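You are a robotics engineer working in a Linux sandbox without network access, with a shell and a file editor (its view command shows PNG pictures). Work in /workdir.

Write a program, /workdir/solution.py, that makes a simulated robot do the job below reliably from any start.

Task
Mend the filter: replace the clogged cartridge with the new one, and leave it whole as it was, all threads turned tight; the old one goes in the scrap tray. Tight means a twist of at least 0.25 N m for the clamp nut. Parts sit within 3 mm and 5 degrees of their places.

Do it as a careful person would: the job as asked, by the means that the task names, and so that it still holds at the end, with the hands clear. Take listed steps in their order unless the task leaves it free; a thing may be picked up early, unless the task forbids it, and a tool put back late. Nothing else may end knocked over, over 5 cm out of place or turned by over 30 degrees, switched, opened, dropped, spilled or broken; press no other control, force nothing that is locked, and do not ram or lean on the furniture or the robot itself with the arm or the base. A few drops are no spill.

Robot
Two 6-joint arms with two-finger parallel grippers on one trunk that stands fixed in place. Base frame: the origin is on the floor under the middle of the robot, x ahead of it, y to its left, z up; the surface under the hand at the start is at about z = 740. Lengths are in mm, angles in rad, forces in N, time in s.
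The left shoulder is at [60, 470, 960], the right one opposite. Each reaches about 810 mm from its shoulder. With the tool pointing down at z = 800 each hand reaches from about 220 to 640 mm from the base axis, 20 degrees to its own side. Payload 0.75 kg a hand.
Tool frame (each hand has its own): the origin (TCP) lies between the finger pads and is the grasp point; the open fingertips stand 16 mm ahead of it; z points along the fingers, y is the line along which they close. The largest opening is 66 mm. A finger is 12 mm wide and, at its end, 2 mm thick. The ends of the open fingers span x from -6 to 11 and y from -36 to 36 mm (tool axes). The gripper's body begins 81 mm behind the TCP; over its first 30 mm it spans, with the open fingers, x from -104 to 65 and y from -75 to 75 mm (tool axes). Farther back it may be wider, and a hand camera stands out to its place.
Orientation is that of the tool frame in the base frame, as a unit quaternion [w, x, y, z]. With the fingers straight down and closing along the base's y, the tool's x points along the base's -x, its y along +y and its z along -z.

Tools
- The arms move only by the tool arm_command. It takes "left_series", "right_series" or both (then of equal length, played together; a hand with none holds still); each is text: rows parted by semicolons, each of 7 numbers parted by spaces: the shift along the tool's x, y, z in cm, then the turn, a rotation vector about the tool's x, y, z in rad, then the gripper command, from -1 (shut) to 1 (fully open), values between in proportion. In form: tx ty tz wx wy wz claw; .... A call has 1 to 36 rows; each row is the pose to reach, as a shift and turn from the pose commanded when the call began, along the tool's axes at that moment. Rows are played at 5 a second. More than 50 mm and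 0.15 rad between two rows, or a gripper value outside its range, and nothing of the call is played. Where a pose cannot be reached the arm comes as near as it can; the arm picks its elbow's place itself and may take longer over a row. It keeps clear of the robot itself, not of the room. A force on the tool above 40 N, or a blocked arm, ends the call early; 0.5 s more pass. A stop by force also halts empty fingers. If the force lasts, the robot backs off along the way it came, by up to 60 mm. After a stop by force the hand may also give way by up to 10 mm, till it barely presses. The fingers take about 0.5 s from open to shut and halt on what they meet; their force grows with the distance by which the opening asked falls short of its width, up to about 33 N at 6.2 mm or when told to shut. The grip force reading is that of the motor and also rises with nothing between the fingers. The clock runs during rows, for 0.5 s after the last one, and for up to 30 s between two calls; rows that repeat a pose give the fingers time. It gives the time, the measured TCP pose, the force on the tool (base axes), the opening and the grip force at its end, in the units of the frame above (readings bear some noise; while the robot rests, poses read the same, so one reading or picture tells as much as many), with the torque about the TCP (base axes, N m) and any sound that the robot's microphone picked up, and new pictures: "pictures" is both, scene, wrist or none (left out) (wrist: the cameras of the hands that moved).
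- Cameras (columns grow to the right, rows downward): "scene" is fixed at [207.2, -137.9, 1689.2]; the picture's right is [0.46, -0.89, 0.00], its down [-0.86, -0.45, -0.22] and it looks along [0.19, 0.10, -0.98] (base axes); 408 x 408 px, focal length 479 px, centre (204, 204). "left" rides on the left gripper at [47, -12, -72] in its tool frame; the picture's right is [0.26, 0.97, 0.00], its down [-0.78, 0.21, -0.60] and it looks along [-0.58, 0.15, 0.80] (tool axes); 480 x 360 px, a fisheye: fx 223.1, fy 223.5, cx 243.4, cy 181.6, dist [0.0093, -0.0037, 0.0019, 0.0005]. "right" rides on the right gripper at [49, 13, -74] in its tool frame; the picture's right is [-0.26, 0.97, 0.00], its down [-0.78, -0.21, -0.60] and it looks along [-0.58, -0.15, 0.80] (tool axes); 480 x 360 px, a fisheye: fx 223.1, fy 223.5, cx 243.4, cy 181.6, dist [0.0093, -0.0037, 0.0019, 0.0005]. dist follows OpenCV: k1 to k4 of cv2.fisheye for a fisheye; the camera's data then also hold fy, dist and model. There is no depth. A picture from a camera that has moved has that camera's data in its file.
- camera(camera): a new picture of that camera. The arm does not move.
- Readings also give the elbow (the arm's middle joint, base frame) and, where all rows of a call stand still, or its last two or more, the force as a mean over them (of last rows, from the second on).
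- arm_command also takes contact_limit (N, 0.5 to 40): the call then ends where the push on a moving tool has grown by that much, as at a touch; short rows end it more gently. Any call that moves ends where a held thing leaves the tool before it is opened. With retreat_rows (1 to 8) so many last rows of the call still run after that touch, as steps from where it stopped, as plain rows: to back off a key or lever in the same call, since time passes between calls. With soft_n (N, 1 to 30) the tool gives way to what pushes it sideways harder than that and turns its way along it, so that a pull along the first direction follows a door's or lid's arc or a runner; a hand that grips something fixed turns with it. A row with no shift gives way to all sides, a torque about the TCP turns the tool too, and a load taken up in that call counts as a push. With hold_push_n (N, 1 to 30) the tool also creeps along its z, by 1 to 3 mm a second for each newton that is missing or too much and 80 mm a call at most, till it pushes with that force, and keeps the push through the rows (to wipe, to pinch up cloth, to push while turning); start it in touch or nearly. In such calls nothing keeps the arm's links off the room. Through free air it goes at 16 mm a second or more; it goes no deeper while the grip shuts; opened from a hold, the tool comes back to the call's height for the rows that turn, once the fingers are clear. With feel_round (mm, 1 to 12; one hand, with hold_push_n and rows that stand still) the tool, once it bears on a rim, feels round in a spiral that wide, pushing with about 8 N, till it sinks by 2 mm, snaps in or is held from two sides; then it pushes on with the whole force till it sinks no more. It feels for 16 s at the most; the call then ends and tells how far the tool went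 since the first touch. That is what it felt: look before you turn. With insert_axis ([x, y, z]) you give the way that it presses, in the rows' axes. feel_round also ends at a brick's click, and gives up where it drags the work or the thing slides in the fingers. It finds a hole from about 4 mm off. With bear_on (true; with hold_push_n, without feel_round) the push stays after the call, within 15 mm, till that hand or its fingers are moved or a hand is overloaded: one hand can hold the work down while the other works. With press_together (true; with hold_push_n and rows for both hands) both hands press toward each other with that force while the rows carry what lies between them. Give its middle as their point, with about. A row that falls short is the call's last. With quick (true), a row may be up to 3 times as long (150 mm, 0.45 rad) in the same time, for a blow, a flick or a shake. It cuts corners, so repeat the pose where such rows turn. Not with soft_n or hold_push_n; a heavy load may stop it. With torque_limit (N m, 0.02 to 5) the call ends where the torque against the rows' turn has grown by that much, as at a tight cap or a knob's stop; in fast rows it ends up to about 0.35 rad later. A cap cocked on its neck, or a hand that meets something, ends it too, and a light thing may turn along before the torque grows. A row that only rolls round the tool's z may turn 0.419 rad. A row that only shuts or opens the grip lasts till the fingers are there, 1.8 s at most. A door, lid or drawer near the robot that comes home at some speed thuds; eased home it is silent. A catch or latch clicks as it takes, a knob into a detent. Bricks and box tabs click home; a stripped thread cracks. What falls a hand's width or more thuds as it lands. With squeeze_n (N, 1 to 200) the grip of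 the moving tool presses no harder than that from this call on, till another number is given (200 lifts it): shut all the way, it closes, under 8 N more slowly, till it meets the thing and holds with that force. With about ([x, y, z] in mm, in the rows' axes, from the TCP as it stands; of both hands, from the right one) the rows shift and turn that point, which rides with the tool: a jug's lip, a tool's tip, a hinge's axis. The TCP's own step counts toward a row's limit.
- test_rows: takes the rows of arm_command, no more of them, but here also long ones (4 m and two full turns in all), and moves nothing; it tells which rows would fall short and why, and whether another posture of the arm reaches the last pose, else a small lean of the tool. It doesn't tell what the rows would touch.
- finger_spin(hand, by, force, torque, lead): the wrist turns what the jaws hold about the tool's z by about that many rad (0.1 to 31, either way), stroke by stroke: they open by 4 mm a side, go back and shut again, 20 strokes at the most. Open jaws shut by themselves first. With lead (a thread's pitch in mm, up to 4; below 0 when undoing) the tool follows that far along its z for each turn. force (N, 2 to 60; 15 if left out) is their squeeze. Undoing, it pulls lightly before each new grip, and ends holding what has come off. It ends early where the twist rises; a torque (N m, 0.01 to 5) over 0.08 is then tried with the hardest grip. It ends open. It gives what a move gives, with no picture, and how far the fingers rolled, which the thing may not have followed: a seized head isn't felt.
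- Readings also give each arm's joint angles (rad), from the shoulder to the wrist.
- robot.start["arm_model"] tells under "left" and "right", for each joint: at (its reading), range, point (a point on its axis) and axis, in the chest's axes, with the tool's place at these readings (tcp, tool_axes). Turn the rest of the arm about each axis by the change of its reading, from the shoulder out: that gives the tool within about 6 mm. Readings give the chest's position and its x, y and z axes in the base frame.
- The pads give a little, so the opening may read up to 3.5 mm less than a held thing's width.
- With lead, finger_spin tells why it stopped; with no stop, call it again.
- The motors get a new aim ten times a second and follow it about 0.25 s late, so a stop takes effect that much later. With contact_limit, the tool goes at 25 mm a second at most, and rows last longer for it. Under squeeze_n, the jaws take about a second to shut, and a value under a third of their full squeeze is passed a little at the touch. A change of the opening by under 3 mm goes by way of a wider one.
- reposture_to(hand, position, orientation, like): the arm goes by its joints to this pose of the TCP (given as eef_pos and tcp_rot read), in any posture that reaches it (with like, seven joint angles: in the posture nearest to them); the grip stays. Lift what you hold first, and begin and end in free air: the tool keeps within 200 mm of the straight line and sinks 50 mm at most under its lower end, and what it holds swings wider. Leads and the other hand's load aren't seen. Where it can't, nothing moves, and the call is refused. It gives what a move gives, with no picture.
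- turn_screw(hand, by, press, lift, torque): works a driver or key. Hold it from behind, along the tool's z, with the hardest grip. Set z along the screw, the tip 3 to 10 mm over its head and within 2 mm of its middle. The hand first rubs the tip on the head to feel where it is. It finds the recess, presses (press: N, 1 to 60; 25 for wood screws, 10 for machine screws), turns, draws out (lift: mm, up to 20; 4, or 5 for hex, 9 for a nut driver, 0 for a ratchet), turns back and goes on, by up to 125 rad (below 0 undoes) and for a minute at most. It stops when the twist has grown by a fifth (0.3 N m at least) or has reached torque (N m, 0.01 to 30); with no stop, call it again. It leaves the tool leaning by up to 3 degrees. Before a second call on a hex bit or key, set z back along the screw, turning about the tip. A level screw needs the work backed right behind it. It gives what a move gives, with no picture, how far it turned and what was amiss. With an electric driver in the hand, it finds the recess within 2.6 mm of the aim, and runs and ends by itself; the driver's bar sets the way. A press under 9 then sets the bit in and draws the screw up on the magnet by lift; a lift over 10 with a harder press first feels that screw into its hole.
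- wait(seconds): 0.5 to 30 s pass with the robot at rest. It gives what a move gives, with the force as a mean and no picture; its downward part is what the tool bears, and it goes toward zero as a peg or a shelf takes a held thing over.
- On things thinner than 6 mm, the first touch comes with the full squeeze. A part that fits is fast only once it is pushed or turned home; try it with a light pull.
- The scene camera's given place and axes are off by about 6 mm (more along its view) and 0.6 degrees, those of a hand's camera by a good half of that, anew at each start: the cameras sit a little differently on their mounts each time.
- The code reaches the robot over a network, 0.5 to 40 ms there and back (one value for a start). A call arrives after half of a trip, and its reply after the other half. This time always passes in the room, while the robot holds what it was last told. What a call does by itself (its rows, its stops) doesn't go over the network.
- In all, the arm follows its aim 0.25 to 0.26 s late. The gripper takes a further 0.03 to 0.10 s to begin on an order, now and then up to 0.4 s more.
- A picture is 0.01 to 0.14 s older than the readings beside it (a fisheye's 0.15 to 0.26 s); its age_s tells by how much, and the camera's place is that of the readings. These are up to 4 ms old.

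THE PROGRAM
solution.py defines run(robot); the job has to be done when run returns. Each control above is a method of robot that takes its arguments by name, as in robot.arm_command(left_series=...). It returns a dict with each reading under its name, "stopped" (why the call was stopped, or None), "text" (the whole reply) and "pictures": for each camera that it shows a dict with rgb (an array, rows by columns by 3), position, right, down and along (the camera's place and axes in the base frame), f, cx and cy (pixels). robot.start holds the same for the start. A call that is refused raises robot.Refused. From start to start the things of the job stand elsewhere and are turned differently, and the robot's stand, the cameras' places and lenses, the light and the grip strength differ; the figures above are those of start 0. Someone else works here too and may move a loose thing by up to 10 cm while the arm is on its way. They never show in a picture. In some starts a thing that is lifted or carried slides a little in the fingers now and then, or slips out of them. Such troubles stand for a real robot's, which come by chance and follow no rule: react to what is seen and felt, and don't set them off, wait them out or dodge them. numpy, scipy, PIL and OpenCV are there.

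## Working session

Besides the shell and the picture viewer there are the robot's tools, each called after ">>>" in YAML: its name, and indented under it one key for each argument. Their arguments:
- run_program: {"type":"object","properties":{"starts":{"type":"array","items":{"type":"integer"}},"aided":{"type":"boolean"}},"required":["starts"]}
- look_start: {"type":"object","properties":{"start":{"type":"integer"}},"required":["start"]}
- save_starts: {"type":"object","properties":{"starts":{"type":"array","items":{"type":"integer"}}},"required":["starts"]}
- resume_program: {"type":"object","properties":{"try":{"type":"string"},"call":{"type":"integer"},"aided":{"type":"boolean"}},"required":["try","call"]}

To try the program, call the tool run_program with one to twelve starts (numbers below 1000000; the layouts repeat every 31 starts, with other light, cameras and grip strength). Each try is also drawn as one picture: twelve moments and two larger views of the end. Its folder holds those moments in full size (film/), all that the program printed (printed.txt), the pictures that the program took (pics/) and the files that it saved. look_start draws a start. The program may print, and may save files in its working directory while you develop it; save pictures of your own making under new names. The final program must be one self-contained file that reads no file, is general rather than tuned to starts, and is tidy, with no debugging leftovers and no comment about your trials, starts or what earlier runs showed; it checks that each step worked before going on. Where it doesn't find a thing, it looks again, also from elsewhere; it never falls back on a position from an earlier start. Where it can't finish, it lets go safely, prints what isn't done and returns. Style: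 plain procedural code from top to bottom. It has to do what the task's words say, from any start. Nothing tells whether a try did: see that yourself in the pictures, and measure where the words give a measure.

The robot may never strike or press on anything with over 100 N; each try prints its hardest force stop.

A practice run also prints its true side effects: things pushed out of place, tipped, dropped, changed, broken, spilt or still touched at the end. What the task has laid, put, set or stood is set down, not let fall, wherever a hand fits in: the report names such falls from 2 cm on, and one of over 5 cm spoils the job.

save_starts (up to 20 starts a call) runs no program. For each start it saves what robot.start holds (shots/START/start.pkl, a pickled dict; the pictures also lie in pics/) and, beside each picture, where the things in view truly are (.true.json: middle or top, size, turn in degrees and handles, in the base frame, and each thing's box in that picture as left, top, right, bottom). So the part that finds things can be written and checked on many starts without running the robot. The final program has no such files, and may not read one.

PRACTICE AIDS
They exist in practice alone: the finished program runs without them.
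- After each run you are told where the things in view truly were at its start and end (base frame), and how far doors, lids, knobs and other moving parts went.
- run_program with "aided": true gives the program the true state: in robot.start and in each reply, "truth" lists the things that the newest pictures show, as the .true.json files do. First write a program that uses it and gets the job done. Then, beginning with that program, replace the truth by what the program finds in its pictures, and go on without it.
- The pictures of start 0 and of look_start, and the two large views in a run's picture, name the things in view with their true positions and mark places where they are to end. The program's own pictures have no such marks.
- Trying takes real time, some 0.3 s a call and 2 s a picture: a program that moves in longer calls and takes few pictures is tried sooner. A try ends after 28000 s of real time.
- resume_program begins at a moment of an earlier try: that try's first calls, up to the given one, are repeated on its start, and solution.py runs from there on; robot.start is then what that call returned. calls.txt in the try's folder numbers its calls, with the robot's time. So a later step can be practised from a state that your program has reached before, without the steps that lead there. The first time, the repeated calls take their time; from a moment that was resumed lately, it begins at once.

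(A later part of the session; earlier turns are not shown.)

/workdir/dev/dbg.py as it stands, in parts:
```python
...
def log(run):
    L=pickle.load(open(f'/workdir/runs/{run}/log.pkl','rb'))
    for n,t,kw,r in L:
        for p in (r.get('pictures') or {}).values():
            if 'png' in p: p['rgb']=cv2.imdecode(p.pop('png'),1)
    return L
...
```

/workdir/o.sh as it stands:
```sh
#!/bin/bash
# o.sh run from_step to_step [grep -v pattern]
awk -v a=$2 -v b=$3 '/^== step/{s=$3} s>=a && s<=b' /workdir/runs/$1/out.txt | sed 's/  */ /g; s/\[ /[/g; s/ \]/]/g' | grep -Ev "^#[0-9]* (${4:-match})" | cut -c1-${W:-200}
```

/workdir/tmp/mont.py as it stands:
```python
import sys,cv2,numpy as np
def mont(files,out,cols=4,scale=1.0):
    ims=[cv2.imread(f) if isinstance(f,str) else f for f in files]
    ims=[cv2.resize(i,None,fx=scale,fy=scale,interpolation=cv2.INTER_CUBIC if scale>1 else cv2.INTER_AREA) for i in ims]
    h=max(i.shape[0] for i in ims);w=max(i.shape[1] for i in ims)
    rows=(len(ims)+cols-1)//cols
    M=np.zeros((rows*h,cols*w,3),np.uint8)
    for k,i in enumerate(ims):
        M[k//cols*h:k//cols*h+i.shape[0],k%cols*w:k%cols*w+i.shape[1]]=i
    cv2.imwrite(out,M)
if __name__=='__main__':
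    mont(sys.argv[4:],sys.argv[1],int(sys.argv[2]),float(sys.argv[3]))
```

```bash
cd /workdir; cat dev/ctl.py
```

```text
# ---------------------------------------------------------------- where the arm truly is

JOINTS = [0, 1, 3, 4, 5, 6]


def reading(rig, name):
    return np.array(rig.reply[f"{rig.hand}_{name}"], float)


def read_pose(rig):
    return frame(reading(rig, "eef_pos"), Rotation.from_quat(np.roll(reading(rig, "tcp_rot"), -1)).as_matrix())


def arm_at(rig, joints):
    """The tool's pose at these joint angles, and how it moves with each joint."""
    arm = rig.robot.start["arm_model"][rig.hand]
    chain, hinges = rig.chest, []
    for i, angle in zip(JOINTS, joints):
        point, axis = np.array(arm["point"][i]), unit(arm["axis"][i])
        hinges.append((carry(chain, point), chain[:3, :3] @ axis))
        chain = chain @ frame(point, axis * (angle - arm["at"][i])) @ frame(-point)
    tool = chain @ frame(arm["tcp"], np.array(arm["tool_axes"]).T)
    return tool, np.array([[*np.cross(axis, tool[:3, 3] - point), *axis] for point, axis in hinges]).T


def joints_for(rig, pose):
    joints = reading(rig, "joint angles")[JOINTS]
    scale = np.array([1, 1, 1, 200, 200, 200.0])
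    for _ in range(25):
        tool, slope = arm_at(rig, joints)
        slope = slope * scale[:, None]
        step = np.linalg.solve(slope.T @ slope + 200 * np.eye(6), slope.T @ (difference(pose, tool) * scale))
        joints = joints + step / max(1, np.abs(step).max() / 0.3)
        if np.abs(step).max() < 1e-3:
            break
    return joints


def error_kinship(a, b):
    """Covariance of the readings' errors at two postures, each (joints, slope).

    The errors are mostly fixed offsets of the joints, with a rest that changes slowly."""
    offsets = np.radians([3.0, 1.0, 1.0, 3.5, 2.5, 2.5]) ** 2
    near = np.exp(-0.5 * np.sum(((a[0] - b[0]) / [0.6, 0.4, 0.5, 1.0, 0.8, 4.0]) ** 2))
    return ((a[1] * offsets) @ b[1].T + np.diag([30, 30, 5, 0, 0, 0]) ** 2
            + near * np.diag([2, 2, 2, 0.01, 0.01, 0.01]) ** 2)


def learn_error(rig, true_pose, doubt):
    """Adds a sighting of the tool's true pose to a Gaussian process of the readings' errors."""
    joints = reading(rig, "joint angles")[JOINTS]
    rig.sightings.append(((joints, arm_at(rig, joints)[1]), difference(true_pose, read_pose(rig)),
                          doubt * np.array([0.3, 0.3, 0.5, 0.003, 0.003, 0.003])))
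    postures, errors, noise = zip(*rig.sightings)
    kinship = np.block([[error_kinship(a, b) for b in postures] for a in postures])
    rig.weights = np.linalg.solve(kinship + np.diag(np.concatenate(noise) ** 2), np.concatenate(errors))


def reading_error(rig, joints):
    if not rig.sightings:
        return np.zeros((2, 3))
    here = joints, arm_at(rig, joints)[1]
    return (np.hstack([error_kinship(here, s[0]) for s in rig.sightings]) @ rig.weights).reshape(2, 3)


def tool_pose(rig):
    """Where the tool truly is."""
    return displaced(read_pose(rig), *reading_error(rig, reading(rig, "joint angles")[JOINTS]))


def as_read(rig, pose):
    """The reading at which the tool truly has this pose."""
    goal = pose
    for _ in range(2):
        goal = displaced(pose, *-reading_error(rig, joints_for(rig, goal)))
    return goal


# ---------------------------------------------------------------- moving the arm

WRIST = np.array([0.0, 0.0, -200.0])
WIDE = 66.0


def shoulder(rig, hand=None):
    return carry(rig.chest, rig.robot.start["arm_model"][hand or rig.hand]["point"][1])


def outward(rig, place):
    x, y, _ = place - shoulder(rig)
    return np.arctan2(y, x)


def stretch(rig, pose):
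    return np.linalg.norm(carry(pose, WRIST) - shoulder(rig))


def pointing(rig, place, lean=0.0, twist=0.0):
    """A tool pose that points down, turned by twist from facing away from the shoulder, then leant out."""
    return frame(place, (outward(rig, place) + twist) * UP) @ frame(turn=(0, np.pi - lean, 0))


def reachable(rig, pose, limit=585):
    """The pose, leant out as far as it takes for the arm to reach it."""
    for _ in range(50):
        if stretch(rig, pose) > limit:
            pose = displaced(pose, turn=0.02 * np.cross(flat(outward(rig, pose[:3, 3])), UP))
    return pose


def play(rig, shift, turn, count, rest=0, **options):
    """Plays a shift and turn (tool axes) in count rows, and notices when a held part has gone."""
    rows = [" ".join(f"{v:.5f}" for v in (*(shift * part / 10), *(turn * part), rig.claw))
            for part in np.minimum(np.arange(1, count + rest + 1) / count, 1)]
    rig.reply = rig.robot.arm_command(**{rig.hand + "_series": ";".join(rows)}, **options)
    if rig.held and (reading(rig, "opening") < 12 or "left the tool" in (rig.reply["stopped"] or "")):
        raise Lost(f"the {rig.held.name} slipped out of the fingers")
    return rig.reply["stopped"]


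def push(rig, shift, turn=(0, 0, 0), pace=35.0, **options):
    """Moves the command by a shift and turn in base axes, pace mm to a row. Returns why it stopped."""
    axes = read_pose(rig)[:3, :3]
    count = np.clip(np.ceil(max(np.linalg.norm(shift) / pace, np.linalg.norm(turn) / 0.13)), 1, 34)
    return play(rig, axes.T @ shift, axes.T @ turn, count, **options)


def roll(rig, angle, advance=0.0, pace=0.4, **options):
    """Turns the tool about its own axis, clockwise as seen from above."""
    return play(rig, advance * UP, angle * UP, np.clip(np.ceil(abs(angle) / pace), 1, 34), **options)


def wrist_twist(rig):
    """How far the hand is turned anticlockwise from the middle of its range."""
    axis = arm_at(rig, reading(rig, "joint angles")[JOINTS])[1][3:, -1]
    return -reading(rig, "joint angles")[-1] * np.sign(axis @ read_pose(rig)[:3, 2])


def set_fingers(rig, width):
    rig.claw = 2 * min(width, WIDE) / WIDE - 1
    play(rig, np.zeros(3), np.zeros(3), 1, rest=2)
    return reading(rig, "opening")


def move(rig, pose, **options):
    return push(rig, *difference(as_read(rig, pose), read_pose(rig)).reshape(2, 3), **options)


def settle(rig, pose, within=1.3, height=3.0, point=(0, 0, 0), tries=7):
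    """Nudges the arm through its friction till the tool's point lies where pose puts it."""
    goal = as_read(rig, pose)
    for _ in range(tries):
        now = read_pose(rig)
        miss, turn = carry(goal, point) - carry(now, point), difference(goal, now)[3:]
        level = abs(miss[2]) < height
        if level and np.hypot(*miss[:2]) < within and np.linalg.norm(turn[:2]) < 0.008 + 0.004 * within:
            return
        shift = miss * [0.8, 0.8, 0.2 if level else 0.8] - np.cross(0.6 * turn, now[:3, :3] @ point)
        if push(rig, shift, 0.6 * turn, pace=8):
            return


def rise(rig, height):
    """Lifts the tool straight up to about this height over the table, if it is lower."""
    for _ in range(3):
        now = tool_pose(rig)
        lack = rig.table + height - now[2, 3]
        if lack > 5:
            move(rig, reachable(rig, displaced(now, (lack + 8) * UP), 594), pace=20)


def travel(rig, pose):
    """Goes to a pose by way of a height where hand and load clear the filter."""
    if apart(pose, tool_pose(rig)) > 25 or np.linalg.norm(difference(pose, tool_pose(rig))[3:]) > 0.4:
        cruise = ROD_TOP + 24 + max(28, rig.held.height if rig.held else 0)
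        rise(rig, cruise)
        above = reachable(rig, displaced(pose, max(0, rig.table + cruise - pose[2, 3]) * UP), 592)
        if abs(wrist_twist(rig)) > 0.6 and abs(difference(above, tool_pose(rig))[5]) > 0.6:
            roll(rig, wrist_twist(rig))
        move(rig, above)
    if np.linalg.norm(difference(pose, tool_pose(rig))[:3]) > 15:
        move(rig, reachable(rig, pose, 598), pace=25)


def hand_picture(rig):
    rig.reply = rig.robot.wait(seconds=0.5)
    pic = balanced(rig.robot.camera(camera=rig.hand)["pictures"][rig.hand])
    width = reading(rig, "opening")
    mount, share = rig.mounts.get(rig.hand, (None, -1))
    if not rig.sightings:
        new = measure_mount(pic, inverse(read_pose(rig)) @ pic["pose"], width)
        mount, share = rig.mounts[rig.hand] = new if new[1] > share else (mount, share)
    return dict(pic, fingers=finger_mask(pic, mount, width), pose=tool_pose(rig) @ mount)
```

```bash
cd /workdir; cat dev/job.py
```

```text
# ---------------------------------------------------------------- getting to know the table

CELL = 8.0
GRID = np.stack([*np.meshgrid(np.arange(140, 820, CELL), np.arange(-560, 620, CELL), indexing="ij")], -1)
LOOKOUTS = [(250, 0.85), (400, 0.45), (430, 1.15), (440, 0.8), (250, 0.3)]


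def go_to_lookout(rig, distance, bearing):
    """Holds the hand high, at this distance from its shoulder and turned inward by bearing."""
    at = shoulder(rig)
    place = at + distance * flat(-np.sign(at[1]) * bearing)
    travel(rig, pointing(rig, np.array([*place[:2], rig.table + 305])))


def scene_picture(rig):
    pic = balanced(rig.robot.camera(camera="scene")["pictures"]["scene"])
    return dict(pic, pose=displaced(pic["pose"], rig.scene_error))


def overviews(rig):
    """Pictures of the table from one place after another."""
    for number, lookout in enumerate(LOOKOUTS):
        go_to_lookout(rig, *lookout)
        yield hand_picture(rig)
        if number in (0, len(LOOKOUTS) - 1):
            yield scene_picture(rig)


def on_table(rig, place=(0, 0), heading=0.0):
    return frame([*place[:2], rig.table], heading * UP)


def on_rod(rig, height):
    return displaced(rig.filter, height * UP)


def upright(pose):
    return displaced(pose, turn=swing(pose[:3, 2], UP))


def find_box(rig, pic, thing):
    """Finds the filter or the tray, however it is turned."""
    pose, _ = search(pic, thing, [on_table(rig, heading=a) for a in np.arange(0, 3.1, np.pi / 6)])
    return max((match(pic, thing, displaced(pose, turn=a * UP), 15) for a in np.linspace(-0.3, 0.3, 9)),
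               key=lambda entry: entry[1])


def find_filter(rig):
    """Finds the filter roughly, and leaves the job to the nearer arm while the other keeps away."""
    for rig.hand in ("right", "left"):
        go_to_lookout(rig, *((200, 0.5) if rig.hand == "right" else LOOKOUTS[0]))
    for pic in overviews(rig):
        rig.filter, score = find_box(rig, pic, WHOLE)
        if score > 0.62:
            break
    else:
        raise Unfinished("the filter is nowhere to be seen")
    if rig.filter[1, 3] < -40:
        go_to_lookout(rig, 200, 0.5)
        rig.hand = "right"
        hand_picture(rig)


def sight_filter(rig, pic):
    """Learns the tool's true pose from a picture of the whole filter."""
    seen, share = measure(pic, WHOLE, rig.filter, [15, 15, 15, 0.1, 0.1, 0.1])
    if share < 0.6:
        return False
    correction = rig.filter @ inverse(seen)
    away = np.linalg.norm(pic["pose"][:3, 3] - carry(rig.filter, WHOLE.height * UP))
    learn_error(rig, correction @ tool_pose(rig), max(1, away / 130) ** 2 / share ** 2)
    pic["pose"] = correction @ pic["pose"]
    return True


def fix_filter(rig):
    """Measures the filter from close by. Its pose anchors all later measurements."""
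    for back, height in ((50, 215), (70, 240), (30, 200), (60, 200), (20, 230)):
        place = carry(rig.filter, height * UP)
        travel(rig, reachable(rig, pointing(rig, place - back * flat(outward(rig, place)))))
        pic = hand_picture(rig)
        foot, _ = match(pic, BASE, rig.filter, 70)
        nut, _ = match(pic, NUT, on_rod(rig, NUT.seat), 70)
        head = carry(nut, NUT.height * UP)
        guess = displaced(foot, turn=swing(UP, head - carry(foot, BASE.height / 2 * UP)))
        guess = displaced(guess, head - carry(guess, WHOLE.height * UP))
        seen, share = measure(pic, WHOLE, guess, [15, 15, 15, 0.1, 0.1, 0.2], (20, 12, 6, 3))
        rig.filter = foot
        if share > 0.65 and seen[2, 2] > 0.97:
            tool = tool_pose(rig)
            rig.filter = displaced(tool, turn=swing(seen[:3, 2], UP)) @ inverse(tool) @ seen
            rig.table = rig.filter[2, 3]
            learn_error(rig, rig.filter @ inverse(seen) @ tool, 1.5)
            return
    raise Unfinished("the filter could not be measured")


def note_table(rig, pic):
    """Marks where a picture shows bare mat, and where something white."""
    pixels = project(pic, carry(inverse(pic["pose"]), np.dstack([GRID, 0 * GRID[..., 0] + rig.table])))
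    seen, suits = in_view(pic, pixels), likeness(sample(pic["colour"], pixels))
    rig.bare |= seen & (suits[MAT] > 0.7)
    rig.white |= seen & (suits[CAP] > 0.5)


def survey(rig):
    """Finds filter, tray and new cartridge, calibrates the arm and maps the free mat."""
    find_filter(rig)
    fix_filter(rig)
    out = flat(outward(rig, rig.filter[:3, 3]))
    for back, aside, height, lean, twist in ((40, -60, 190, 0, 0), (25, 0, 180, 0.4, 0), (30, 70, 190, 0.1, 0),
                                             (70, 0, 170, 0, 0), (0, 0, 215, 0.1, 0)):
        place = carry(rig.filter, height * UP) - back * out + aside * np.cross(UP, out)
        move(rig, reachable(rig, pointing(rig, place, lean, twist)))
        pic = hand_picture(rig)
        sight_filter(rig, pic)
        note_table(rig, pic)
    if len(rig.sightings) < 3:
        raise Unfinished("the arm could not be calibrated on the filter")
    best = {TRAY.name: 0.0, NEW.name: 0.0}
    for number, pic in enumerate(overviews(rig)):
        if "fingers" in pic:
            sight_filter(rig, pic)
        else:
            seen, score = match(pic, WHOLE, rig.filter, 60)
            if score < 0.6:
                continue
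            rig.scene_error = rig.scene_error + difference(rig.filter, seen)[:3]
            pic["pose"] = displaced(given_pose(pic), rig.scene_error)
        note_table(rig, pic)
        for thing, (pose, score) in ((TRAY, find_box(rig, pic, TRAY)), (NEW, find_part(rig, pic, NEW))):
            if score > best[thing.name]:
                best[thing.name], rig.places[thing.name] = score, pose
        if number >= 2 and min(best.values()) > 0.7:
            return
    for name, score in best.items():
        if score < 0.55:
            raise Unfinished(f"the {name} is nowhere to be seen")


def find_part(rig, pic, part):
    """The likeliest place on the mat for a loose part, and its score."""
    near_mat = cv2.blur(np.float32(rig.bare), (13, 13)) > 0.45

    def plausible(pose):
        return near_mat.flat[np.linalg.norm(GRID - pose[:2, 3], axis=-1).argmin()]
    return search(pic, part, [on_table(rig)], plausible)


# ---------------------------------------------------------------- choosing poses

PINCH = np.array([0.0, 0.0, 9.0])
FINGER = np.array([[[-8, 33, -2], [11, 44, 16]], [[-18, 34, -25], [17, 54, -2]], [[-28, 37, -81], [28, 68, -25]]])
HAND = np.sort([*FINGER, *FINGER * [1, -1, 1], [[-45, -75, -130], [40, 75, -81]], [[-104, -45, -170], [0, 45, -81]],
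                [[30, -35, -111], [68, 35, -62]], [[-45, -45, -240], [45, 45, -111]]], 1)


def filled(shapes, pose):
    """Points all through the shapes."""
    points = []
    for kind, _, low, high in shapes:
        axes = [np.linspace(a, b, int((b - a) / 14) + 2) for a, b in zip(low, high)]
        block = np.stack(np.meshgrid(*axes), -1).reshape(-1, 3)
        if kind == "can":
            block[:, :2] *= high[0] / np.maximum(np.hypot(block[:, :1], block[:, 1:2]), high[0])
        points.append(block)
    return carry(pose, np.concatenate(points))


def obstacles(rig, part):
    """Points of all that the hand must keep off while it handles this part.

    Large white patches are standing cards that slope up from their foot; other patches are low."""
    disc = cv2.getStructuringElement(cv2.MORPH_ELLIPSE, (8, 8))
    taken = cv2.morphologyEx(np.uint8(~rig.bare), cv2.MORPH_OPEN, disc) > 0
    for pose in (rig.filter, rig.places[TRAY.name]):
        taken &= np.abs((GRID - pose[:2, 3]) @ pose[:2, :2]).max(-1) > 88
    card = taken & (cv2.blur(np.float32(rig.white & taken), (9, 9)) > 0.3)
    depth = CELL * cv2.distanceTransform(np.uint8(card), cv2.DIST_L2, 5)
    tops = np.dstack([GRID, rig.table + np.where(card, np.minimum(2.9 * depth, 265), 30)])[taken]
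    if part.name in rig.places and apart(rig.places[part.name], rig.filter) < 10:
        return tops
    points = [tops, filled([*BASE.shapes, *ROD], rig.filter)]
    points += [filled(thing.shapes, rig.places[thing.name]) for thing in (TRAY, NUT, DOME, OLD, NEW)
               if thing is not part and thing.name in rig.places]
    return np.concatenate(points)


def strain(rig, pose):
    """A cost that grows as the arm nears its full stretch."""
    length = stretch(rig, pose)
    return max(0, length - 565) ** 2 / 80 + 100 * (length > 600)


def hardship(rig, pose, points):
    """A cost that also grows as the hand comes near the points or the table."""
    local = carry(inverse(pose), points[np.linalg.norm(points - carry(pose, WRIST / 2), axis=1) < 190])
    gap = min(np.maximum(low - local, local - high).max(1).min(initial=50) for low, high in HAND)
    lowest = pose[2, 3] + (HAND[6:] * pose[2, :3]).min(1).sum(1).min()
    gap = min(gap, lowest - rig.table)
    return strain(rig, pose) + max(0, 28 - gap) ** 2 / 20 + 100 * (gap < 0)


def gripping(rig, part, pose, lean=0.0, twist=0.0):
    """The tool's pose when it pinches an upright part just under its top."""
    return pointing(rig, carry(pose, (part.height - 14) * UP), lean, twist) @ frame(-PINCH)


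def placing(rig, foot, twist=0.0):
    """The tool's pose that stands the held part upright on foot."""
    tool = pointing(rig, foot[:3, 3], twist=twist)
    tool = displaced(tool, turn=swing((tool @ rig.hold)[:3, 2], UP))
    return displaced(tool, foot[:3, 3] - (tool @ rig.hold)[:3, 3])


def plan_grip(rig, part, pose, goals):
    """The easiest grip on a part that also lets the arm stand it on each of the goals."""
    points, options = obstacles(rig, part), []
    for lean in np.arange(0, 0.01 if part is NUT else 0.62, 0.04):
        later = sum(strain(rig, gripping(rig, part, goal, lean)) for goal in goals)
        for twist in np.linspace(-2.4, 2.4, 13):
            grip = gripping(rig, part, pose, lean, twist)
            cost = hardship(rig, grip, points)
            options.append((cost + later + 25 * lean ** 2 + 4 * abs(twist), cost, grip))
    _, cost, grip = min(options, key=lambda option: option[0])
    if cost > 180:
        raise Lost(f"the hand cannot get at the {part.name}")
    return grip


def free_spot(rig, part):
    """A place on bare mat where the part can stand till it is needed again."""
    room = CELL * cv2.distanceTransform(np.uint8(rig.bare), cv2.DIST_L2, 5)
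    for thing in (NUT, DOME, OLD, NEW):
        if thing is not part and thing.name in rig.places:
            room = np.minimum(room, np.linalg.norm(GRID - rig.places[thing.name][:2, 3], axis=-1) - 45)
    points, options = obstacles(rig, part), []
    for place, gap in zip(GRID[::2, ::2].reshape(-1, 2), room[::2, ::2].flat):
        spot = on_table(rig, place)
        grip = gripping(rig, part, spot)
        if gap > 40 and 290 < stretch(rig, grip) < 590:
            cost = hardship(rig, grip, points) + max(0, 95 - gap) ** 2 / 100 + apart(spot, rig.filter) / 20
            options.append((cost, spot))
    if not options:
        raise Unfinished(f"there is no room to put the {part.name} down")
    return min(options, key=lambda option: option[0])[1]


def tray_spot(rig):
    """A place on the tray's floor, as near its middle as the arm reaches with ease."""
    tray = rig.places[TRAY.name]
    toward = np.clip(2 * unit(carry(inverse(tray), shoulder(rig))), -1, 1) * [38, 23, 0]
    for share in np.linspace(0, 1, 5):
        spot = frame(carry(tray, share * toward + TRAY_FLOOR * UP))
        if stretch(rig, gripping(rig, OLD, spot, 0.3)) < 580:
            break
    return spot


# ---------------------------------------------------------------- handling the parts

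STANDING = [10, 10, 1, 0.005, 0.005, 0.001]


def held_foot(rig):
    """Height of the held part's foot over the table."""
    return (tool_pose(rig) @ rig.hold)[2, 3] - rig.table


def look_at(rig, part, pose, span):
    """Measures a part that should stand within span of pose."""
    pic = hand_picture(rig)
    pose, _ = match(pic, part, pose, span)
    pose, score = match(pic, part, pose, 10)
    if score > 0.5:
        pose, share = measure(pic, part, pose, STANDING)
        if share > 0.4:
            return upright(pose)
    rig.places.pop(part.name, None)
    raise Lost(f"the {part.name} is not where it was")


def look_for(rig, part):
    for pic in overviews(rig):
        pose, score = find_part(rig, pic, part)
        if score > 0.66:
            return pose
    raise Unfinished(f"the {part.name} is nowhere to be seen")


def lower_over(rig, grip):
    """Lowers the open fingers round a part, and stops if they touch it."""
    settle(rig, displaced(grip, 33 * UP), within=2, height=5)
    if move(rig, displaced(grip, 3 * UP), pace=5, contact_limit=9) and tool_pose(rig)[2, 3] > grip[2, 3] + 12:
        raise Lost("the fingers met something on their way down")


def close_on(rig, part, pose):
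    """Shuts the fingers on a part and notes how it sits in them."""
    tool = tool_pose(rig)
    if abs(set_fingers(rig, 0) + 1.5 - 2 * part.radius) > 3.5:
        raise Lost(f"the fingers missed the {part.name}")
    axis = unit((inverse(tool) @ pose)[:3, 2] * [1, 0, 1])
    axes = np.stack([np.cross([0, 1, 0], axis), [0, 1, 0], axis], 1)
    rig.held, rig.hold = part, frame(carry(inverse(tool), pose[:3, 3]) * [1, 0, 1], axes)
    rig.places.pop(part.name, None)


def check_hold(rig):
    """Measures anew how the part sits in the fingers, in which it may have slid."""
    pic, tool = hand_picture(rig), tool_pose(rig)
    pose, share = measure(pic, rig.held, tool @ rig.hold, [3, 1, 3, 0.01, 0.02, 0.001])
    if share > 0.55:
        rig.hold = inverse(tool) @ pose
    return pic


def pick_off_table(rig, part, goals):
    pose = rig.places[part.name] if part.name in rig.places else look_for(rig, part)
    for _ in range(4):
        grip = plan_grip(rig, part, pose, goals)
        travel(rig, displaced(grip, 70 * UP))
        planned, pose = pose, look_at(rig, part, pose, 110)
        if apart(pose, planned) < 15:
            break
    else:
        raise Lost(f"the {part.name} does not stay in its place")
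    rig.places[part.name] = pose
    lower_over(rig, displaced(grip, difference(pose, planned)[:3]))
    pose = look_at(rig, part, pose, 10)
    settle(rig, displaced(grip, difference(pose, planned)[:3]), within=1.5)
    close_on(rig, part, pose)


def pick_off_rod(rig, part, goals):
    seat, clear = on_rod(rig, part.seat), on_rod(rig, ROD_TOP + 8)
    grip = plan_grip(rig, part, seat, [clear, *goals])
    travel(rig, displaced(grip, 55 * UP))
    lower_over(rig, grip)
    settle(rig, grip)
    close_on(rig, part, seat)
    draw_off_rod(rig)


def draw_off_rod(rig):
    """Lifts the held part along the rod, in short stages so that it does not bind."""
    start, foot = tool_pose(rig), held_foot(rig)
    for _ in range(9):
        if held_foot(rig) > ROD_TOP + 2:
            return
        move(rig, reachable(rig, displaced(start, (held_foot(rig) + 26 - foot) * UP), 600), pace=10)
    raise Unfinished(f"the {rig.held.name} does not come off the rod")


def lower_to(rig, foot, twist=0.0):
    """Lowers the held part till it bears. Returns how far over foot it has come to rest."""
    for limit in (4, 7):
        move(rig, reachable(rig, placing(rig, displaced(foot, -16 * UP), twist), 600), pace=4, contact_limit=limit)
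        gap = held_foot(rig) + rig.table - foot[2, 3]
        if gap < 4:
            break
    return gap


def let_go(rig, width=WIDE):
    part, rig.held = rig.held, None
    rig.places[part.name] = upright(tool_pose(rig) @ rig.hold)
    set_fingers(rig, width)
    move(rig, reachable(rig, displaced(tool_pose(rig), 50 * UP), 598), pace=12)


def set_down(rig, spot, width=WIDE):
    part = rig.held
    travel(rig, placing(rig, displaced(spot, 55 * UP)))
    check_hold(rig)
    for height in (45, 14):
        settle(rig, reachable(rig, placing(rig, displaced(spot, height * UP)), 598), 4, 7, tries=3)
    if lower_to(rig, spot) > 12:
        raise Unfinished(f"something is in the way of the {part.name}")
    let_go(rig, width)
    rig.places[part.name][2, 3] = spot[2, 3]


def put_aside(rig):
    set_down(rig, free_spot(rig, rig.held))


def put_in_tray(rig):
    set_down(rig, tray_spot(rig), 52)


def put_on_rod(rig):
    """Lowers the held part over the rod, feeling for it where the part's hole meets its tip."""
    part = rig.held
    meets = ROD_TOP - part.height + 3 if part is DOME else ROD_TOP
    rests = part.seat + THREAD if part is NUT else part.seat
    travel(rig, placing(rig, on_rod(rig, ROD_TOP + 26)))
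    for _ in range(4):
        check_hold(rig)
        for height in (ROD_TOP + 7, 95, meets + 7) if part is DOME else (meets + 7,):
            settle(rig, placing(rig, on_rod(rig, height)), 1.2 if height < meets + 10 else 2.5,
                   3.5 if height < meets + 10 else 6, rig.hold[:3, 3])
        move(rig, placing(rig, on_rod(rig, meets - 20)), pace=4, contact_limit=4)
        if held_foot(rig) > max((meets + rests) / 2, meets - 8):
            push(rig, np.zeros(3), rest=2, hold_push_n=8, feel_round=5,
                 insert_axis=list(-tool_pose(rig)[2, :3]))
        if lower_to(rig, on_rod(rig, rests)) < min(5, (meets - rests) / 2):
            return
        draw_off_rod(rig)
    raise Unfinished(f"the {part.name} does not go onto the rod")


def transfer(rig, part, deliver, goals=()):
    """Picks a part up wherever it is and delivers it; fetches it again when it gets lost."""
    for _ in range(8):
        try:
            if rig.held:
                draw_off_rod(rig)
            elif part.name in rig.places and apart(rig.places[part.name], rig.filter) < 10:
                pick_off_rod(rig, part, goals)
            else:
                pick_off_table(rig, part, goals)
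            deliver(rig)
            return
        except Lost as trouble:
            print(f"Trying again: {trouble}.")
            if rig.held and apart(tool_pose(rig) @ rig.hold, rig.filter) < 10 and held_foot(rig) < ROD_TOP:
                rig.places[part.name] = on_rod(rig, part.seat)
            rig.held = None
            set_fingers(rig, WIDE)
            rise(rig, 180)
    raise Unfinished(f"the {part.name} keeps getting lost")


# ---------------------------------------------------------------- the thread

STROKE = 2.5


def grip_nut(rig, twist, backed_off):
    """Swings the open hand round to twist and shuts it on the nut."""
    pose = on_rod(rig, NUT.seat + backed_off)
    roll(rig, wrist_twist(rig) - twist)
    settle(rig, gripping(rig, NUT, pose, twist=twist), height=3.5)
    close_on(rig, NUT, pose)


def loosen_grip(rig):
    rig.held = None
    rig.places[NUT.name] = on_rod(rig, NUT.seat)
    set_fingers(rig, 52)


def undo_nut(rig):
    """Turns the nut off stroke by stroke, till a light pull lifts it."""
    for part in (OLD, DOME, NUT):
        rig.places[part.name] = on_rod(rig, part.seat)
    grip = gripping(rig, NUT, rig.places[NUT.name])
    travel(rig, displaced(grip, 45 * UP))
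    sight_filter(rig, hand_picture(rig))
    lower_over(rig, grip)
    sight_filter(rig, hand_picture(rig))
    backed_off, lead = 0.0, PITCH * STROKE / np.pi
    for _ in range(16):
        try:
            grip_nut(rig, -STROKE, backed_off)
            if backed_off == 0:
                roll(rig, -0.3, pace=0.1)
            if not roll(rig, wrist_twist(rig) - STROKE, -lead, torque_limit=0.3):
                backed_off = min(backed_off + lead, THREAD)
            if backed_off > THREAD - 1:
                foot = held_foot(rig)
                push(rig, 24 * UP, pace=5)
                if held_foot(rig) > foot + 4:
                    return
                push(rig, -24 * UP, pace=8)
        except Lost as trouble:
            print(f"Trying again: {trouble}.")
        loosen_grip(rig)
    raise Unfinished("the clamp nut does not come off")


def wrench(rig):
    """Turns on in small steps till the nut resists firmly. Returns the twist that it took."""
    twists = []
    for _ in range(25):
        roll(rig, 0.025)
        twists.append(-reading(rig, "torque") @ read_pose(rig)[:3, 2])
        if twists[-1] > 0.58 or (len(twists) >= 4 and min(twists[-4:]) > 0.36):
            break
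    return max(twists[-4:])


def screw_on(rig):
    """Sets the held nut on the rod and turns it down till it is tight on the dome."""
    put_on_rod(rig)
    backed_off = THREAD
    for _ in range(18):
        angle = wrist_twist(rig) + STROKE
        lead = PITCH * angle / (2 * np.pi)
        stopped = roll(rig, angle, lead, 0.35 if backed_off > 2 else 0.18, torque_limit=0.25)
        loosen_grip(rig)
        if stopped:
            grip_nut(rig, 0.3, max(backed_off - lead, 0))
            if wrench(rig) > 0.38:
                return
        else:
            backed_off = max(backed_off - lead, 0)
            grip_nut(rig, STROKE, backed_off)
    raise Unfinished("the clamp nut does not get tight")


# ---------------------------------------------------------------- the job

def take_nut_off(rig):
    undo_nut(rig)
    transfer(rig, NUT, put_aside)


def take_dome_off(rig):
    transfer(rig, DOME, put_aside)


def scrap_old_cartridge(rig):
    transfer(rig, OLD, put_in_tray, [tray_spot(rig)])


def fit_new_cartridge(rig):
    transfer(rig, NEW, put_on_rod, [on_rod(rig, ROD_TOP + 12)])
    let_go(rig)
    hand_picture(rig)


def fit_dome(rig):
    transfer(rig, DOME, put_on_rod, [on_rod(rig, ROD_TOP + 12)])
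    let_go(rig)
    hand_picture(rig)


def fit_nut(rig):
    transfer(rig, NUT, screw_on)
    let_go(rig)
    hand_picture(rig)


STEPS = [(survey, "find the things"), (take_nut_off, "take the clamp nut off"),
         (take_dome_off, "take the dome off"), (scrap_old_cartridge, "put the clogged cartridge in the tray"),
         (fit_new_cartridge, "fit the new cartridge"), (fit_dome, "put the dome back"),
         (fit_nut, "screw the clamp nut tight")]


def withdraw(rig):
    """Puts down what the hand still holds, and takes the hand clear of the work."""
    if rig.held:
        try:
            put_aside(rig)
        except (Unfinished, Lost):
            rig.held = None
            push(rig, -130 * UP, pace=4, contact_limit=4)
    set_fingers(rig, WIDE)
    go_to_lookout(rig, *LOOKOUTS[0])


def run(robot):
    rig = SimpleNamespace(
        robot=robot, reply=robot.start, hand="left", claw=1.0, held=None, hold=None,
        chest=frame(robot.start["chest position"], np.transpose(robot.start["chest axes"])),
        mounts={}, sightings=[], weights=None, scene_error=np.zeros(3), table=TABLE, filter=None, places={},
        bare=np.zeros(GRID.shape[:2], bool), white=np.zeros(GRID.shape[:2], bool))
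    for number, (step, _) in enumerate(STEPS):
        try:
            step(rig)
        except (Unfinished, Lost, robot.Refused) as trouble:
            print(f"Stopped: {trouble}. Not done: {'; '.join(words for _, words in STEPS[number:])}.")
            break
    else:
        print("Done: the filter is whole and tight, and the clogged cartridge is in the tray.")
    withdraw(rig)
```

```bash
cd /workdir; cat dev/wrap.py; cat ed.py; cat tmp/v.py; cat dev/dbg.py
```

```text
import pickle as _pk, traceback as _tb, sys as _sys, os as _os, json as _js
np.set_printoptions(precision=1, suppress=True, linewidth=170)
_S=SimpleNamespace(spy=None,rig=None,ck={},depth=0)
class _Spy:
    def __init__(s,r): s._r=r; s.start=r.start; s.Refused=r.Refused; s.log=[('start','',{},r.start)]; s.off=0; s.states={}
    def __getattr__(s,n):
        f=getattr(s._r,n)
        def g(**kw):
            r=f(**kw)
            st=[x.name for x in _tb.extract_stack()[:-1] if 'solution' in x.filename and x.name not in('run','_w','_st','play')]
            s.log.append((n,'/'.join(st),kw,r))
            if n=='camera' and _S.rig is not None: s.states[len(s.log)-1]=_pk.dumps({k:v for k,v in vars(_S.rig).items() if k not in('robot','reply')})
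            ex=[l for l in r['text'].split('\n') if not l.startswith(('left_','right_','chest','clock','taken','stop')) and 'allow a turn' not in l]
            if ex or r['stopped']:
                if _S.rig is not None and n!='camera': _S.rig.reply=r
                print('   #%d'%(len(s.log)-1),'/'.join(st[-3:]),(r['stopped'] or '').split(';')[0].replace('stopped in ','').replace(' (left hand)','').replace('the force on the tool changed by as much as was asked','touch')[:80],ex or '',_where())
            return r
        return g
_NAMES={'dome':'filter dome','filter':'clamp nut'}
def _truth(name):
    for n,t,kw,r in _S.spy.log[::-1]:
        for t in r.get('truth') or []:
            if t['name']==_NAMES.get(name,name): return t
def _W():
    "program frame -> true frame"
    rig=_S.rig
    if _S.c is None or rig.filter is None or not rig.sightings: return frame()
    F=rig.filter if rig.filter[0,0]>0 else rig.filter@frame(turn=np.pi*UP)
    return frame(_S.c)@inverse(F)
def _err(thing,pose):
    t=_truth(thing.name);P=_W()@pose;m=carry(P,thing.height/2*UP)
    return '%s at %s ax %s'%(thing.name,m,np.degrees(P[:2,2]))+(' err %s tilt %s'%(m-t['centre'],t['tilt']) if t and thing.name!='filter' else '')
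def _where():
    rig=_S.rig
    if rig is None: return ''
    T=_W()@tool_pose(rig)
    return 't%.0f tcp %s ax %s op %.1f F %s'%(rig.reply['clock'],T[:3,3],np.degrees(T[:2,2]),reading(rig,'opening'),reading(rig,'ft_force'))+(' foot %s'%((tool_pose(rig)@rig.hold)[:3,3]-rig.filter[:3,3]) if rig.held else '')
def _trace(name,after,always=False):
    f=globals().get(name)
    if f is None: return
    def _w(*a,**k):
        n0=len(_S.spy.log)
        try: r=f(*a,**k)
        except (Lost,Unfinished) as e:
            print('#%d'%(len(_S.spy.log)-1),name,'RAISED',e,_where()); raise
        m=after(r,len(_S.spy.log)-n0,*a,**k)
        if m: print('#%d'%(len(_S.spy.log)-1),name,m)
        return r
    globals()[name]=_w
def _lt(rig,g):
    x=-g[:3,0];return 'lean %.2f twist %.2f stretch %.0f'%(np.arccos(min(1,-g[2,2])),(np.arctan2(x[1],x[0])-outward(rig,g[:3,3])+np.pi)%(2*np.pi)-np.pi,stretch(rig,g))
_trace('measure',lambda r,n,pic,th,pose,*a,**k:'%.2f moved %s %s'%(r[1],difference(r[0]@frame(th.height*UP),pose@frame(th.height*UP))*[1,1,1,57,57,57],_err(th,r[0]) if th.name!='filter' else ''))
_trace('measure_mount',lambda r,n,*a:'%.2f %s'%(r[1],r[0][:3,3]))
_trace('search',lambda r,n,pic,th,*a,**k:'%.2f %s'%(r[1],_err(th,r[0])))
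_trace('match',lambda r,n,pic,th,pose,span:span==10 and '%.2f %s'%(r[1],_err(th,r[0])))
_trace('settle',lambda r,n,rig,pose,*a,**k:'n=%d miss %s'%(n,difference(pose,tool_pose(rig))*[1,1,1,57,57,57]))
_trace('plan_grip',lambda r,n,rig,part,*a,**k:_lt(rig,r)+' cost %.0f'%hardship(rig,r,obstacles(rig,part)))
_trace('free_spot',lambda r,n,*a:str((_W()@r)[:3,3]))
_trace('wrench',lambda r,n,*a:'n=%d %.2f'%(n,r))
_trace('check_hold',lambda r,n,rig,*a:'%s %s'%(rig.hold[:3,3],np.degrees(rig.hold[:2,2])))
for _n in ('close_on','let_go','draw_off_rod','lower_to','put_on_rod'): _trace(_n,lambda r,n,*a,**k:_where())
def _step(k,f):
    def _st(rig):
        _S.rig=rig
        if _RES:
            if k<_RES[1]: return
            if k==_RES[1]:
                ck=_pk.load(open('/workdir/runs/%s/ck.pkl'%_RES[0],'rb'))[k];vars(rig).update(_pk.loads(ck[1]));_S.spy.off=ck[0];_S.c=ck[2]
        _S.ck[k]=(_S.spy.off+len(_S.spy.log)-1,_pk.dumps({a:v for a,v in vars(rig).items() if a not in('robot','reply')}),_S.c)
        print('== step',k,f.__name__,'call',_S.ck[k][0],'t',rig.reply.get('clock'))
        if k>_LAST: raise SystemExit
        if 'left_eef_pos' not in rig.reply: rig.reply=rig.robot.wait(seconds=0.5)
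        f(rig)
    return _st
STEPS=[(_step(k,f),w) for k,(f,w) in enumerate(STEPS)]
_main=run
def run(robot):
    spy=_S.spy=_Spy(robot);out=_sys.stdout;t=_truth('clamp nut');_S.c=t and [*t['centre'][:2],740]
    try:
        with open('out.txt','w',buffering=1) as f:
            _sys.stdout=f
            try: _main(spy)
            except SystemExit: pass
            except Exception: print('CRASH',_tb.format_exc())
    finally:
        _sys.stdout=out
        for n,t,kw,r in spy.log:
            for p in (r.get('pictures') or {}).values():
                if 'rgb' in p: p['png']=cv2.imencode('.png',p.pop('rgb'))[1]
        _pk.dump(spy.log,open('log.pkl','wb'));_pk.dump(_S.ck,open('ck.pkl','wb'));_pk.dump(spy.states,open('states.pkl','wb'))
        print(''.join(l[:110].rstrip()+'\n' for l in open('out.txt') if l.startswith(('Done','Stopped','Trying','CRASH')))[-400:])
def sub(f, *pairs):
    p='/workdir/dev/'+f+'.py'; s=open(p).read()
    for a,b in zip(pairs[::2],pairs[1::2]):
        assert s.count(a)==1,(s.count(a),a); s=s.replace(a,b)
    open(p,'w').write(s)
def fn(f, name, text):
    import re
    p='/workdir/dev/'+f+'.py'; s=open(p).read()
    a=s.index('def %s('%name); m=re.search(r'\n\n\n(?=\S)',s[a:]); b=a+m.end() if m else len(s)
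    open(p,'w').write(s[:a]+(text.strip('\n')+('\n\n\n' if m else '\n') if text.strip() else '')+s[b:])
import sys; sys.path[:0]=['dev','tmp']
from dbg import *
# usage: v.py run cols scale crop|- idx...
run=sys.argv[1];L=log(run);ims=[]
for a in sys.argv[5:]:
    lo,hi=(map(int,a.split('-')) if '-' in a else (int(a),int(a)))
    for i in range(lo,min(hi+1,len(L))):
        for c,p in (L[i][3].get('pictures') or {}).items():
            im=p['rgb'][:,:,::-1].copy()
            if sys.argv[4]!='-':
                x0,y0,x1,y1=map(int,sys.argv[4].split(','));im=im[y0:y1,x0:x1]
            k=float(sys.argv[3]);im=cv2.resize(im,None,fx=k,fy=k,interpolation=cv2.INTER_CUBIC if k>1 else cv2.INTER_AREA)
            cv2.putText(im,f'{i}{c[0]}',(3,14),0,.5,(0,255,255),1);ims.append(im)
mont(ims,'tmp/a.png',int(sys.argv[2]),1)
import pickle, numpy as np, cv2, sys
from scipy.spatial.transform import Rotation as Rot
sys.path[:0]=['/workdir/tmp']
from mont import mont
np.set_printoptions(precision=2, suppress=True, linewidth=170)
def log(run):
    L=pickle.load(open(f'/workdir/runs/{run}/log.pkl','rb'))
    for n,t,kw,r in L:
        for p in (r.get('pictures') or {}).values():
            if 'png' in p: p['rgb']=cv2.imdecode(p.pop('png'),1)
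    return L
def rd(r,h='left'):
    w,x,y,z=r[h+'_tcp_rot'];T=np.eye(4);T[:3,:3]=Rot.from_quat([x,y,z,w]).as_matrix();T[:3,3]=r[h+'_eef_pos'];return T
def shots(L,cam='left'):
    out=[];last=None
    for i,(n,t,kw,r) in enumerate(L):
        if 'left_eef_pos' in r: last=r
        if cam in (r.get('pictures') or {}): out.append((i,t,last,r['pictures'][cam],r.get('truth')))
    return out
def draw(pic,k=3,crop=None,im=None):
    if im is None: im=cv2.resize(pic['rgb'][:,:,::-1],None,fx=k,fy=k,interpolation=cv2.INTER_CUBIC)
    if 'fit' in pic:
        P,f,n,c,e=pic['fit']
        for a,b,cc,ee in zip(f,n,c,e):
            m=a+ee*b
            cv2.circle(im,tuple(np.round((m+.5)*k-.5).astype(int)),1,(0,255,0) if abs(ee)<1 and cc>.2 else (0,0,255),-1)
    return im if crop is None else im[crop[1]*k:crop[3]*k,crop[0]*k:crop[2]*k]
```

```bash
cd /workdir; ./o.sh 015_start10 1 9; for s in 1 3 31 33 36 4 6 7 8 9 11; do echo "--- $s"; cat runs/015_start$s/printed.txt | cut -c1-200; done
```

```text
== step 1 take_nut_off call 30 t 34.2
#33 measure 0.99 moved [-0. 0.5 0. -0.1 -0.2 0.] 
#35 settle n=2 miss [-0.4 -0.1 -2.3 0.5 0.5 -0.1]
 #36 lower_over/move/push row 7: touch t42 tcp [465.4 57.9 891.6] ax [0. -0.1] op 66.3 F [2. -2.5 0.2]
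Stopped: the fingers met something on their way down. Not done: take the clamp nut off; take the dome off; put the clogged cartridge in the tray; fit the new cartridge; put the dome back; screw the cl
--- 1
Done: the filter is whole and tight, and the clogged cartridge is in the tray.

--- 3
Done: the filter is whole and tight, and the clogged cartridge is in the tray.

--- 31
Done: the filter is whole and tight, and the clogged cartridge is in the tray.

--- 33
Done: the filter is whole and tight, and the clogged cartridge is in the tray.

--- 36
Done: the filter is whole and tight, and the clogged cartridge is in the tray.

--- 4
Done: the filter is whole and tight, and the clogged cartridge is in the tray.

--- 6
Done: the filter is whole and tight, and the clogged cartridge is in the tray.

--- 7
Done: the filter is whole and tight, and the clogged cartridge is in the tray.

--- 8
Trying again: the clamp nut is not where it was.
Done: the filter is whole and tight, and the clogged cartridge is in the tray.

--- 9
Done: the filter is whole and tight, and the clogged cartridge is in the tray.

--- 11
Done: the filter is whole and tight, and the clogged cartridge is in the tray.
```

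```bash
cd /workdir; cat > tmp/c.py <<'E'
import sys; sys.path[:0]=['dev','tmp']
from dbg import *
L=log(sys.argv[1])
for i in range(int(sys.argv[2]),min(int(sys.argv[3])+1,len(L))):
    n,t,kw,r=L[i]
    if 'left_eef_pos' not in r: print(i,n,t); continue
    rows=kw.get('left_series','').split(';')
    print(i,'/'.join(t.split('/')[-2:]),len(rows),np.array(rows[-1].split(),float),{k:v for k,v in kw.items() if 'series' not in k and k!='insert_axis'},'t%.1f'%r['clock'],np.array(r['left_eef_pos']),'F',np.array(r['left_ft_force']),'T',np.array(r['left_torque']),'op',r['left_opening'],'j7 %.2f'%r['left_joint angles'][-1],(r['stopped'] or '')[:40])
E
python3 tmp/c.py 015_start10 30 38; ./o.sh 015_start8 6 6 "match|settle"
```

```text
30 camera survey/overviews/hand_picture
31 move/push 8 [-14.82 -18.97  11.41   0.    -0.07   0.31   1.  ] {} t37.8 [470.7  63.3 917.6] F [-7.5  6.9 -0.6] T [0.   0.02 0.07] op 66.3 j7 0.02 
32 undo_nut/hand_picture 1 [] {'seconds': 0.5} t38.8 [471.   62.8 918.1] F [-8.2  7.8 -2.2] T [-0.07 -0.01  0.06] op 66.3 j7 0.02 
33 camera take_nut_off/undo_nut/hand_picture
34 settle/push 1 [ 0.17 -0.4   0.54  0.    0.03  0.01  1.  ] {} t39.6 [469.6  62.7 913.6] F [-7.   7.1 -1.3] T [-0.07 -0.02  0.05] op 66.3 j7 0.02 
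35 settle/push 1 [ 0.08 -0.3   0.04  0.    0.01  0.01  1.  ] {} t40.4 [466.7  60.7 913.4] F [-7.3  7.7 -1.4] T [ 0.04 -0.07  0.08] op 66.3 j7 0.02 
36 move/push 7 [ 0.01 -0.08  3.25 -0.    0.01  0.    1.  ] {'contact_limit': 9} t42.4 [466.8  58.6 890.6] F [ 2.  -2.5  0.2] T [0.04 0.   0.  ] op 66.3 j7 0.02 stopped in row 7 (left hand): the force 
37 withdraw/set_fingers 3 [0. 0. 0. 0. 0. 0. 1.] {} t43.5 [467.1  58.2 890.5] F [ 3.7 -4.3 -0.2] T [0.02 0.05 0.02] op 66.3 j7 0.02 
38 move/push 2 [ 0.02  0.06 -3.66  0.   -0.06 -0.    1.  ] {} t44.5 [466.5  58.6 919.1] F [ 8.9 -8.5  0.1] T [ 0.06 -0.04  0.01] op 66.3 j7 0.02 
== step 6 fit_nut call 227 t 301.4
#227 plan_grip lean 0.00 twist 0.00 stretch 400 cost 0
#232 measure 1.00 moved [-0.6 0.7 -0.8 0. 0. 0.] clamp nut at [353.9 202.2 753.2] ax [0. -0.] err [0.9 1.2 -0.8] tilt 0
Trying again: the clamp nut is not where it was.
#243 search 0.88 clamp nut at [333. 284.5 754.] ax [0. -0.] err [1. 1.5 0.] tilt 0
#243 plan_grip lean 0.00 twist 0.00 stretch 327 cost 0
#247 measure 1.00 moved [-0.4 -0.5 -1.1 0. 0. -0.] clamp nut at [332.6 284.1 752.9] ax [0. -0.] err [0.6 1.1 -1.1] tilt 0
#252 measure 0.94 moved [0.2 -0. -0. -0. -0. 0.] clamp nut at [332.8 284. 752.9] ax [-0. 0.] err [0.8 1. -1.1] tilt 0
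#257 close_on t332 tcp [334.6 284.1 760.2] ax [0.2 0.1] op 35.8 F [-0.4 -0.2 2.] foot [-141.7 216.8 -1.4]
#262 measure 0.98 moved [0.3 -0.3 -0.7 -0.1 0. -0.] clamp nut at [466.9 59.6 908.7] ax [-0.8 0.7] err [-0.1 -0.4 -0.3] tilt 1
#262 check_hold [-0.7 -0.1 22.4] [0.4 0.1]
 #267 put_on_rod/move/push row 4: touch t343 tcp [464.2 61. 892.7] ax [-0.4 0.7] op 35.8 F [-5.6 4.8 -2.3] foot [-0.6 0.6 130.4]
 #268 screw_on/put_on_rod/push ['the left tool went since the first touch: [-0.1, 0.2, -1.1]'] t360 tcp [464.7 60.5 884.4] ax [1.3 -0.8] op 35.7 F [-8.3 7. 10.2] foot [0.7 -0.4 122.1]
 #269 lower_to/move/push row 3: touch t362 tcp [464.7 60.3 884.4] ax [1. -0.7] op 35.7 F [4.9 -5.6 5.1] foot [0.6 -0.5 122.1]
#269 lower_to t362 tcp [464.7 60.3 884.4] ax [1. -0.7] op 35.7 F [4.9 -5.6 5.1] foot [0.6 -0.5 122.1]
#269 put_on_rod t362 tcp [464.7 60.3 884.4] ax [1. -0.7] op 35.7 F [4.9 -5.6 5.1] foot [0.6 -0.5 122.1]
#275 close_on t371 tcp [464.4 59.9 888.1] ax [0.2 -0.4] op 36.8 F [-2.5 1.8 2.1] foot [-0.5 0. 123.]
#279 close_on t380 tcp [464.4 58.2 882.6] ax [0.2 -0.2] op 35.7 F [-0.3 2.2 0.] foot [-0.5 -0.6 121.1]
#285 close_on t391 tcp [464.7 59.8 884.8] ax [-0.2 0.2] op 36.8 F [-3. 3.3 0.2] foot [-0.3 -0.7 123.3]
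#290 close_on t401 tcp [464.4 59.1 881.] ax [-0.1 0.1] op 35.9 F [-1. 1.3 0.3] foot [-0.7 -0.1 119.8]
#294 close_on t410 tcp [464.6 58.3 885.6] ax [0.1 -0.3] op 37.1 F [6.2 -7.3 5.2] foot [-0.3 -1.6 119.8]
#299 close_on t420 tcp [464.7 59.6 883.2] ax [-0.1 -0.1] op 36.6 F [4.7 -5. 1.7] foot [-0.4 0.3 117.8]
#304 close_on t430 tcp [464.5 60.2 883.5] ax [0. 0.1] op 36.8 F [-3.5 5.5 0.6] foot [-0.4 -0.2 117.]
#308 close_on t442 tcp [464.6 59. 881.4] ax [0.2 -0.2] op 36.1 F [0.6 -1.7 4.5] foot [-0.3 -0.3 115.8]
 #309 transfer/screw_on/roll row 5: the torque grew by the amount asked t444 tcp [463.3 59.6 881.4] ax [-0.1 -0.2] op 36.1 F [-6.6 7. -4.1] foot [-1.2 0. 115.8]
#314 close_on t450 tcp [465.5 59.8 881.7] ax [0.3 -0.1] op 36.6 F [-3.9 3.4 2.3] foot [0.2 0. 115.8]
#320 wrench n=6 0.53
#322 let_go t457 tcp [464.8 59.7 916.8] ax [0.6 -0.9] op 66.1 F [-0.9 1.1 -2.6]
Done: the filter is whole and tight, and the clogged cartridge is in the tray.
```

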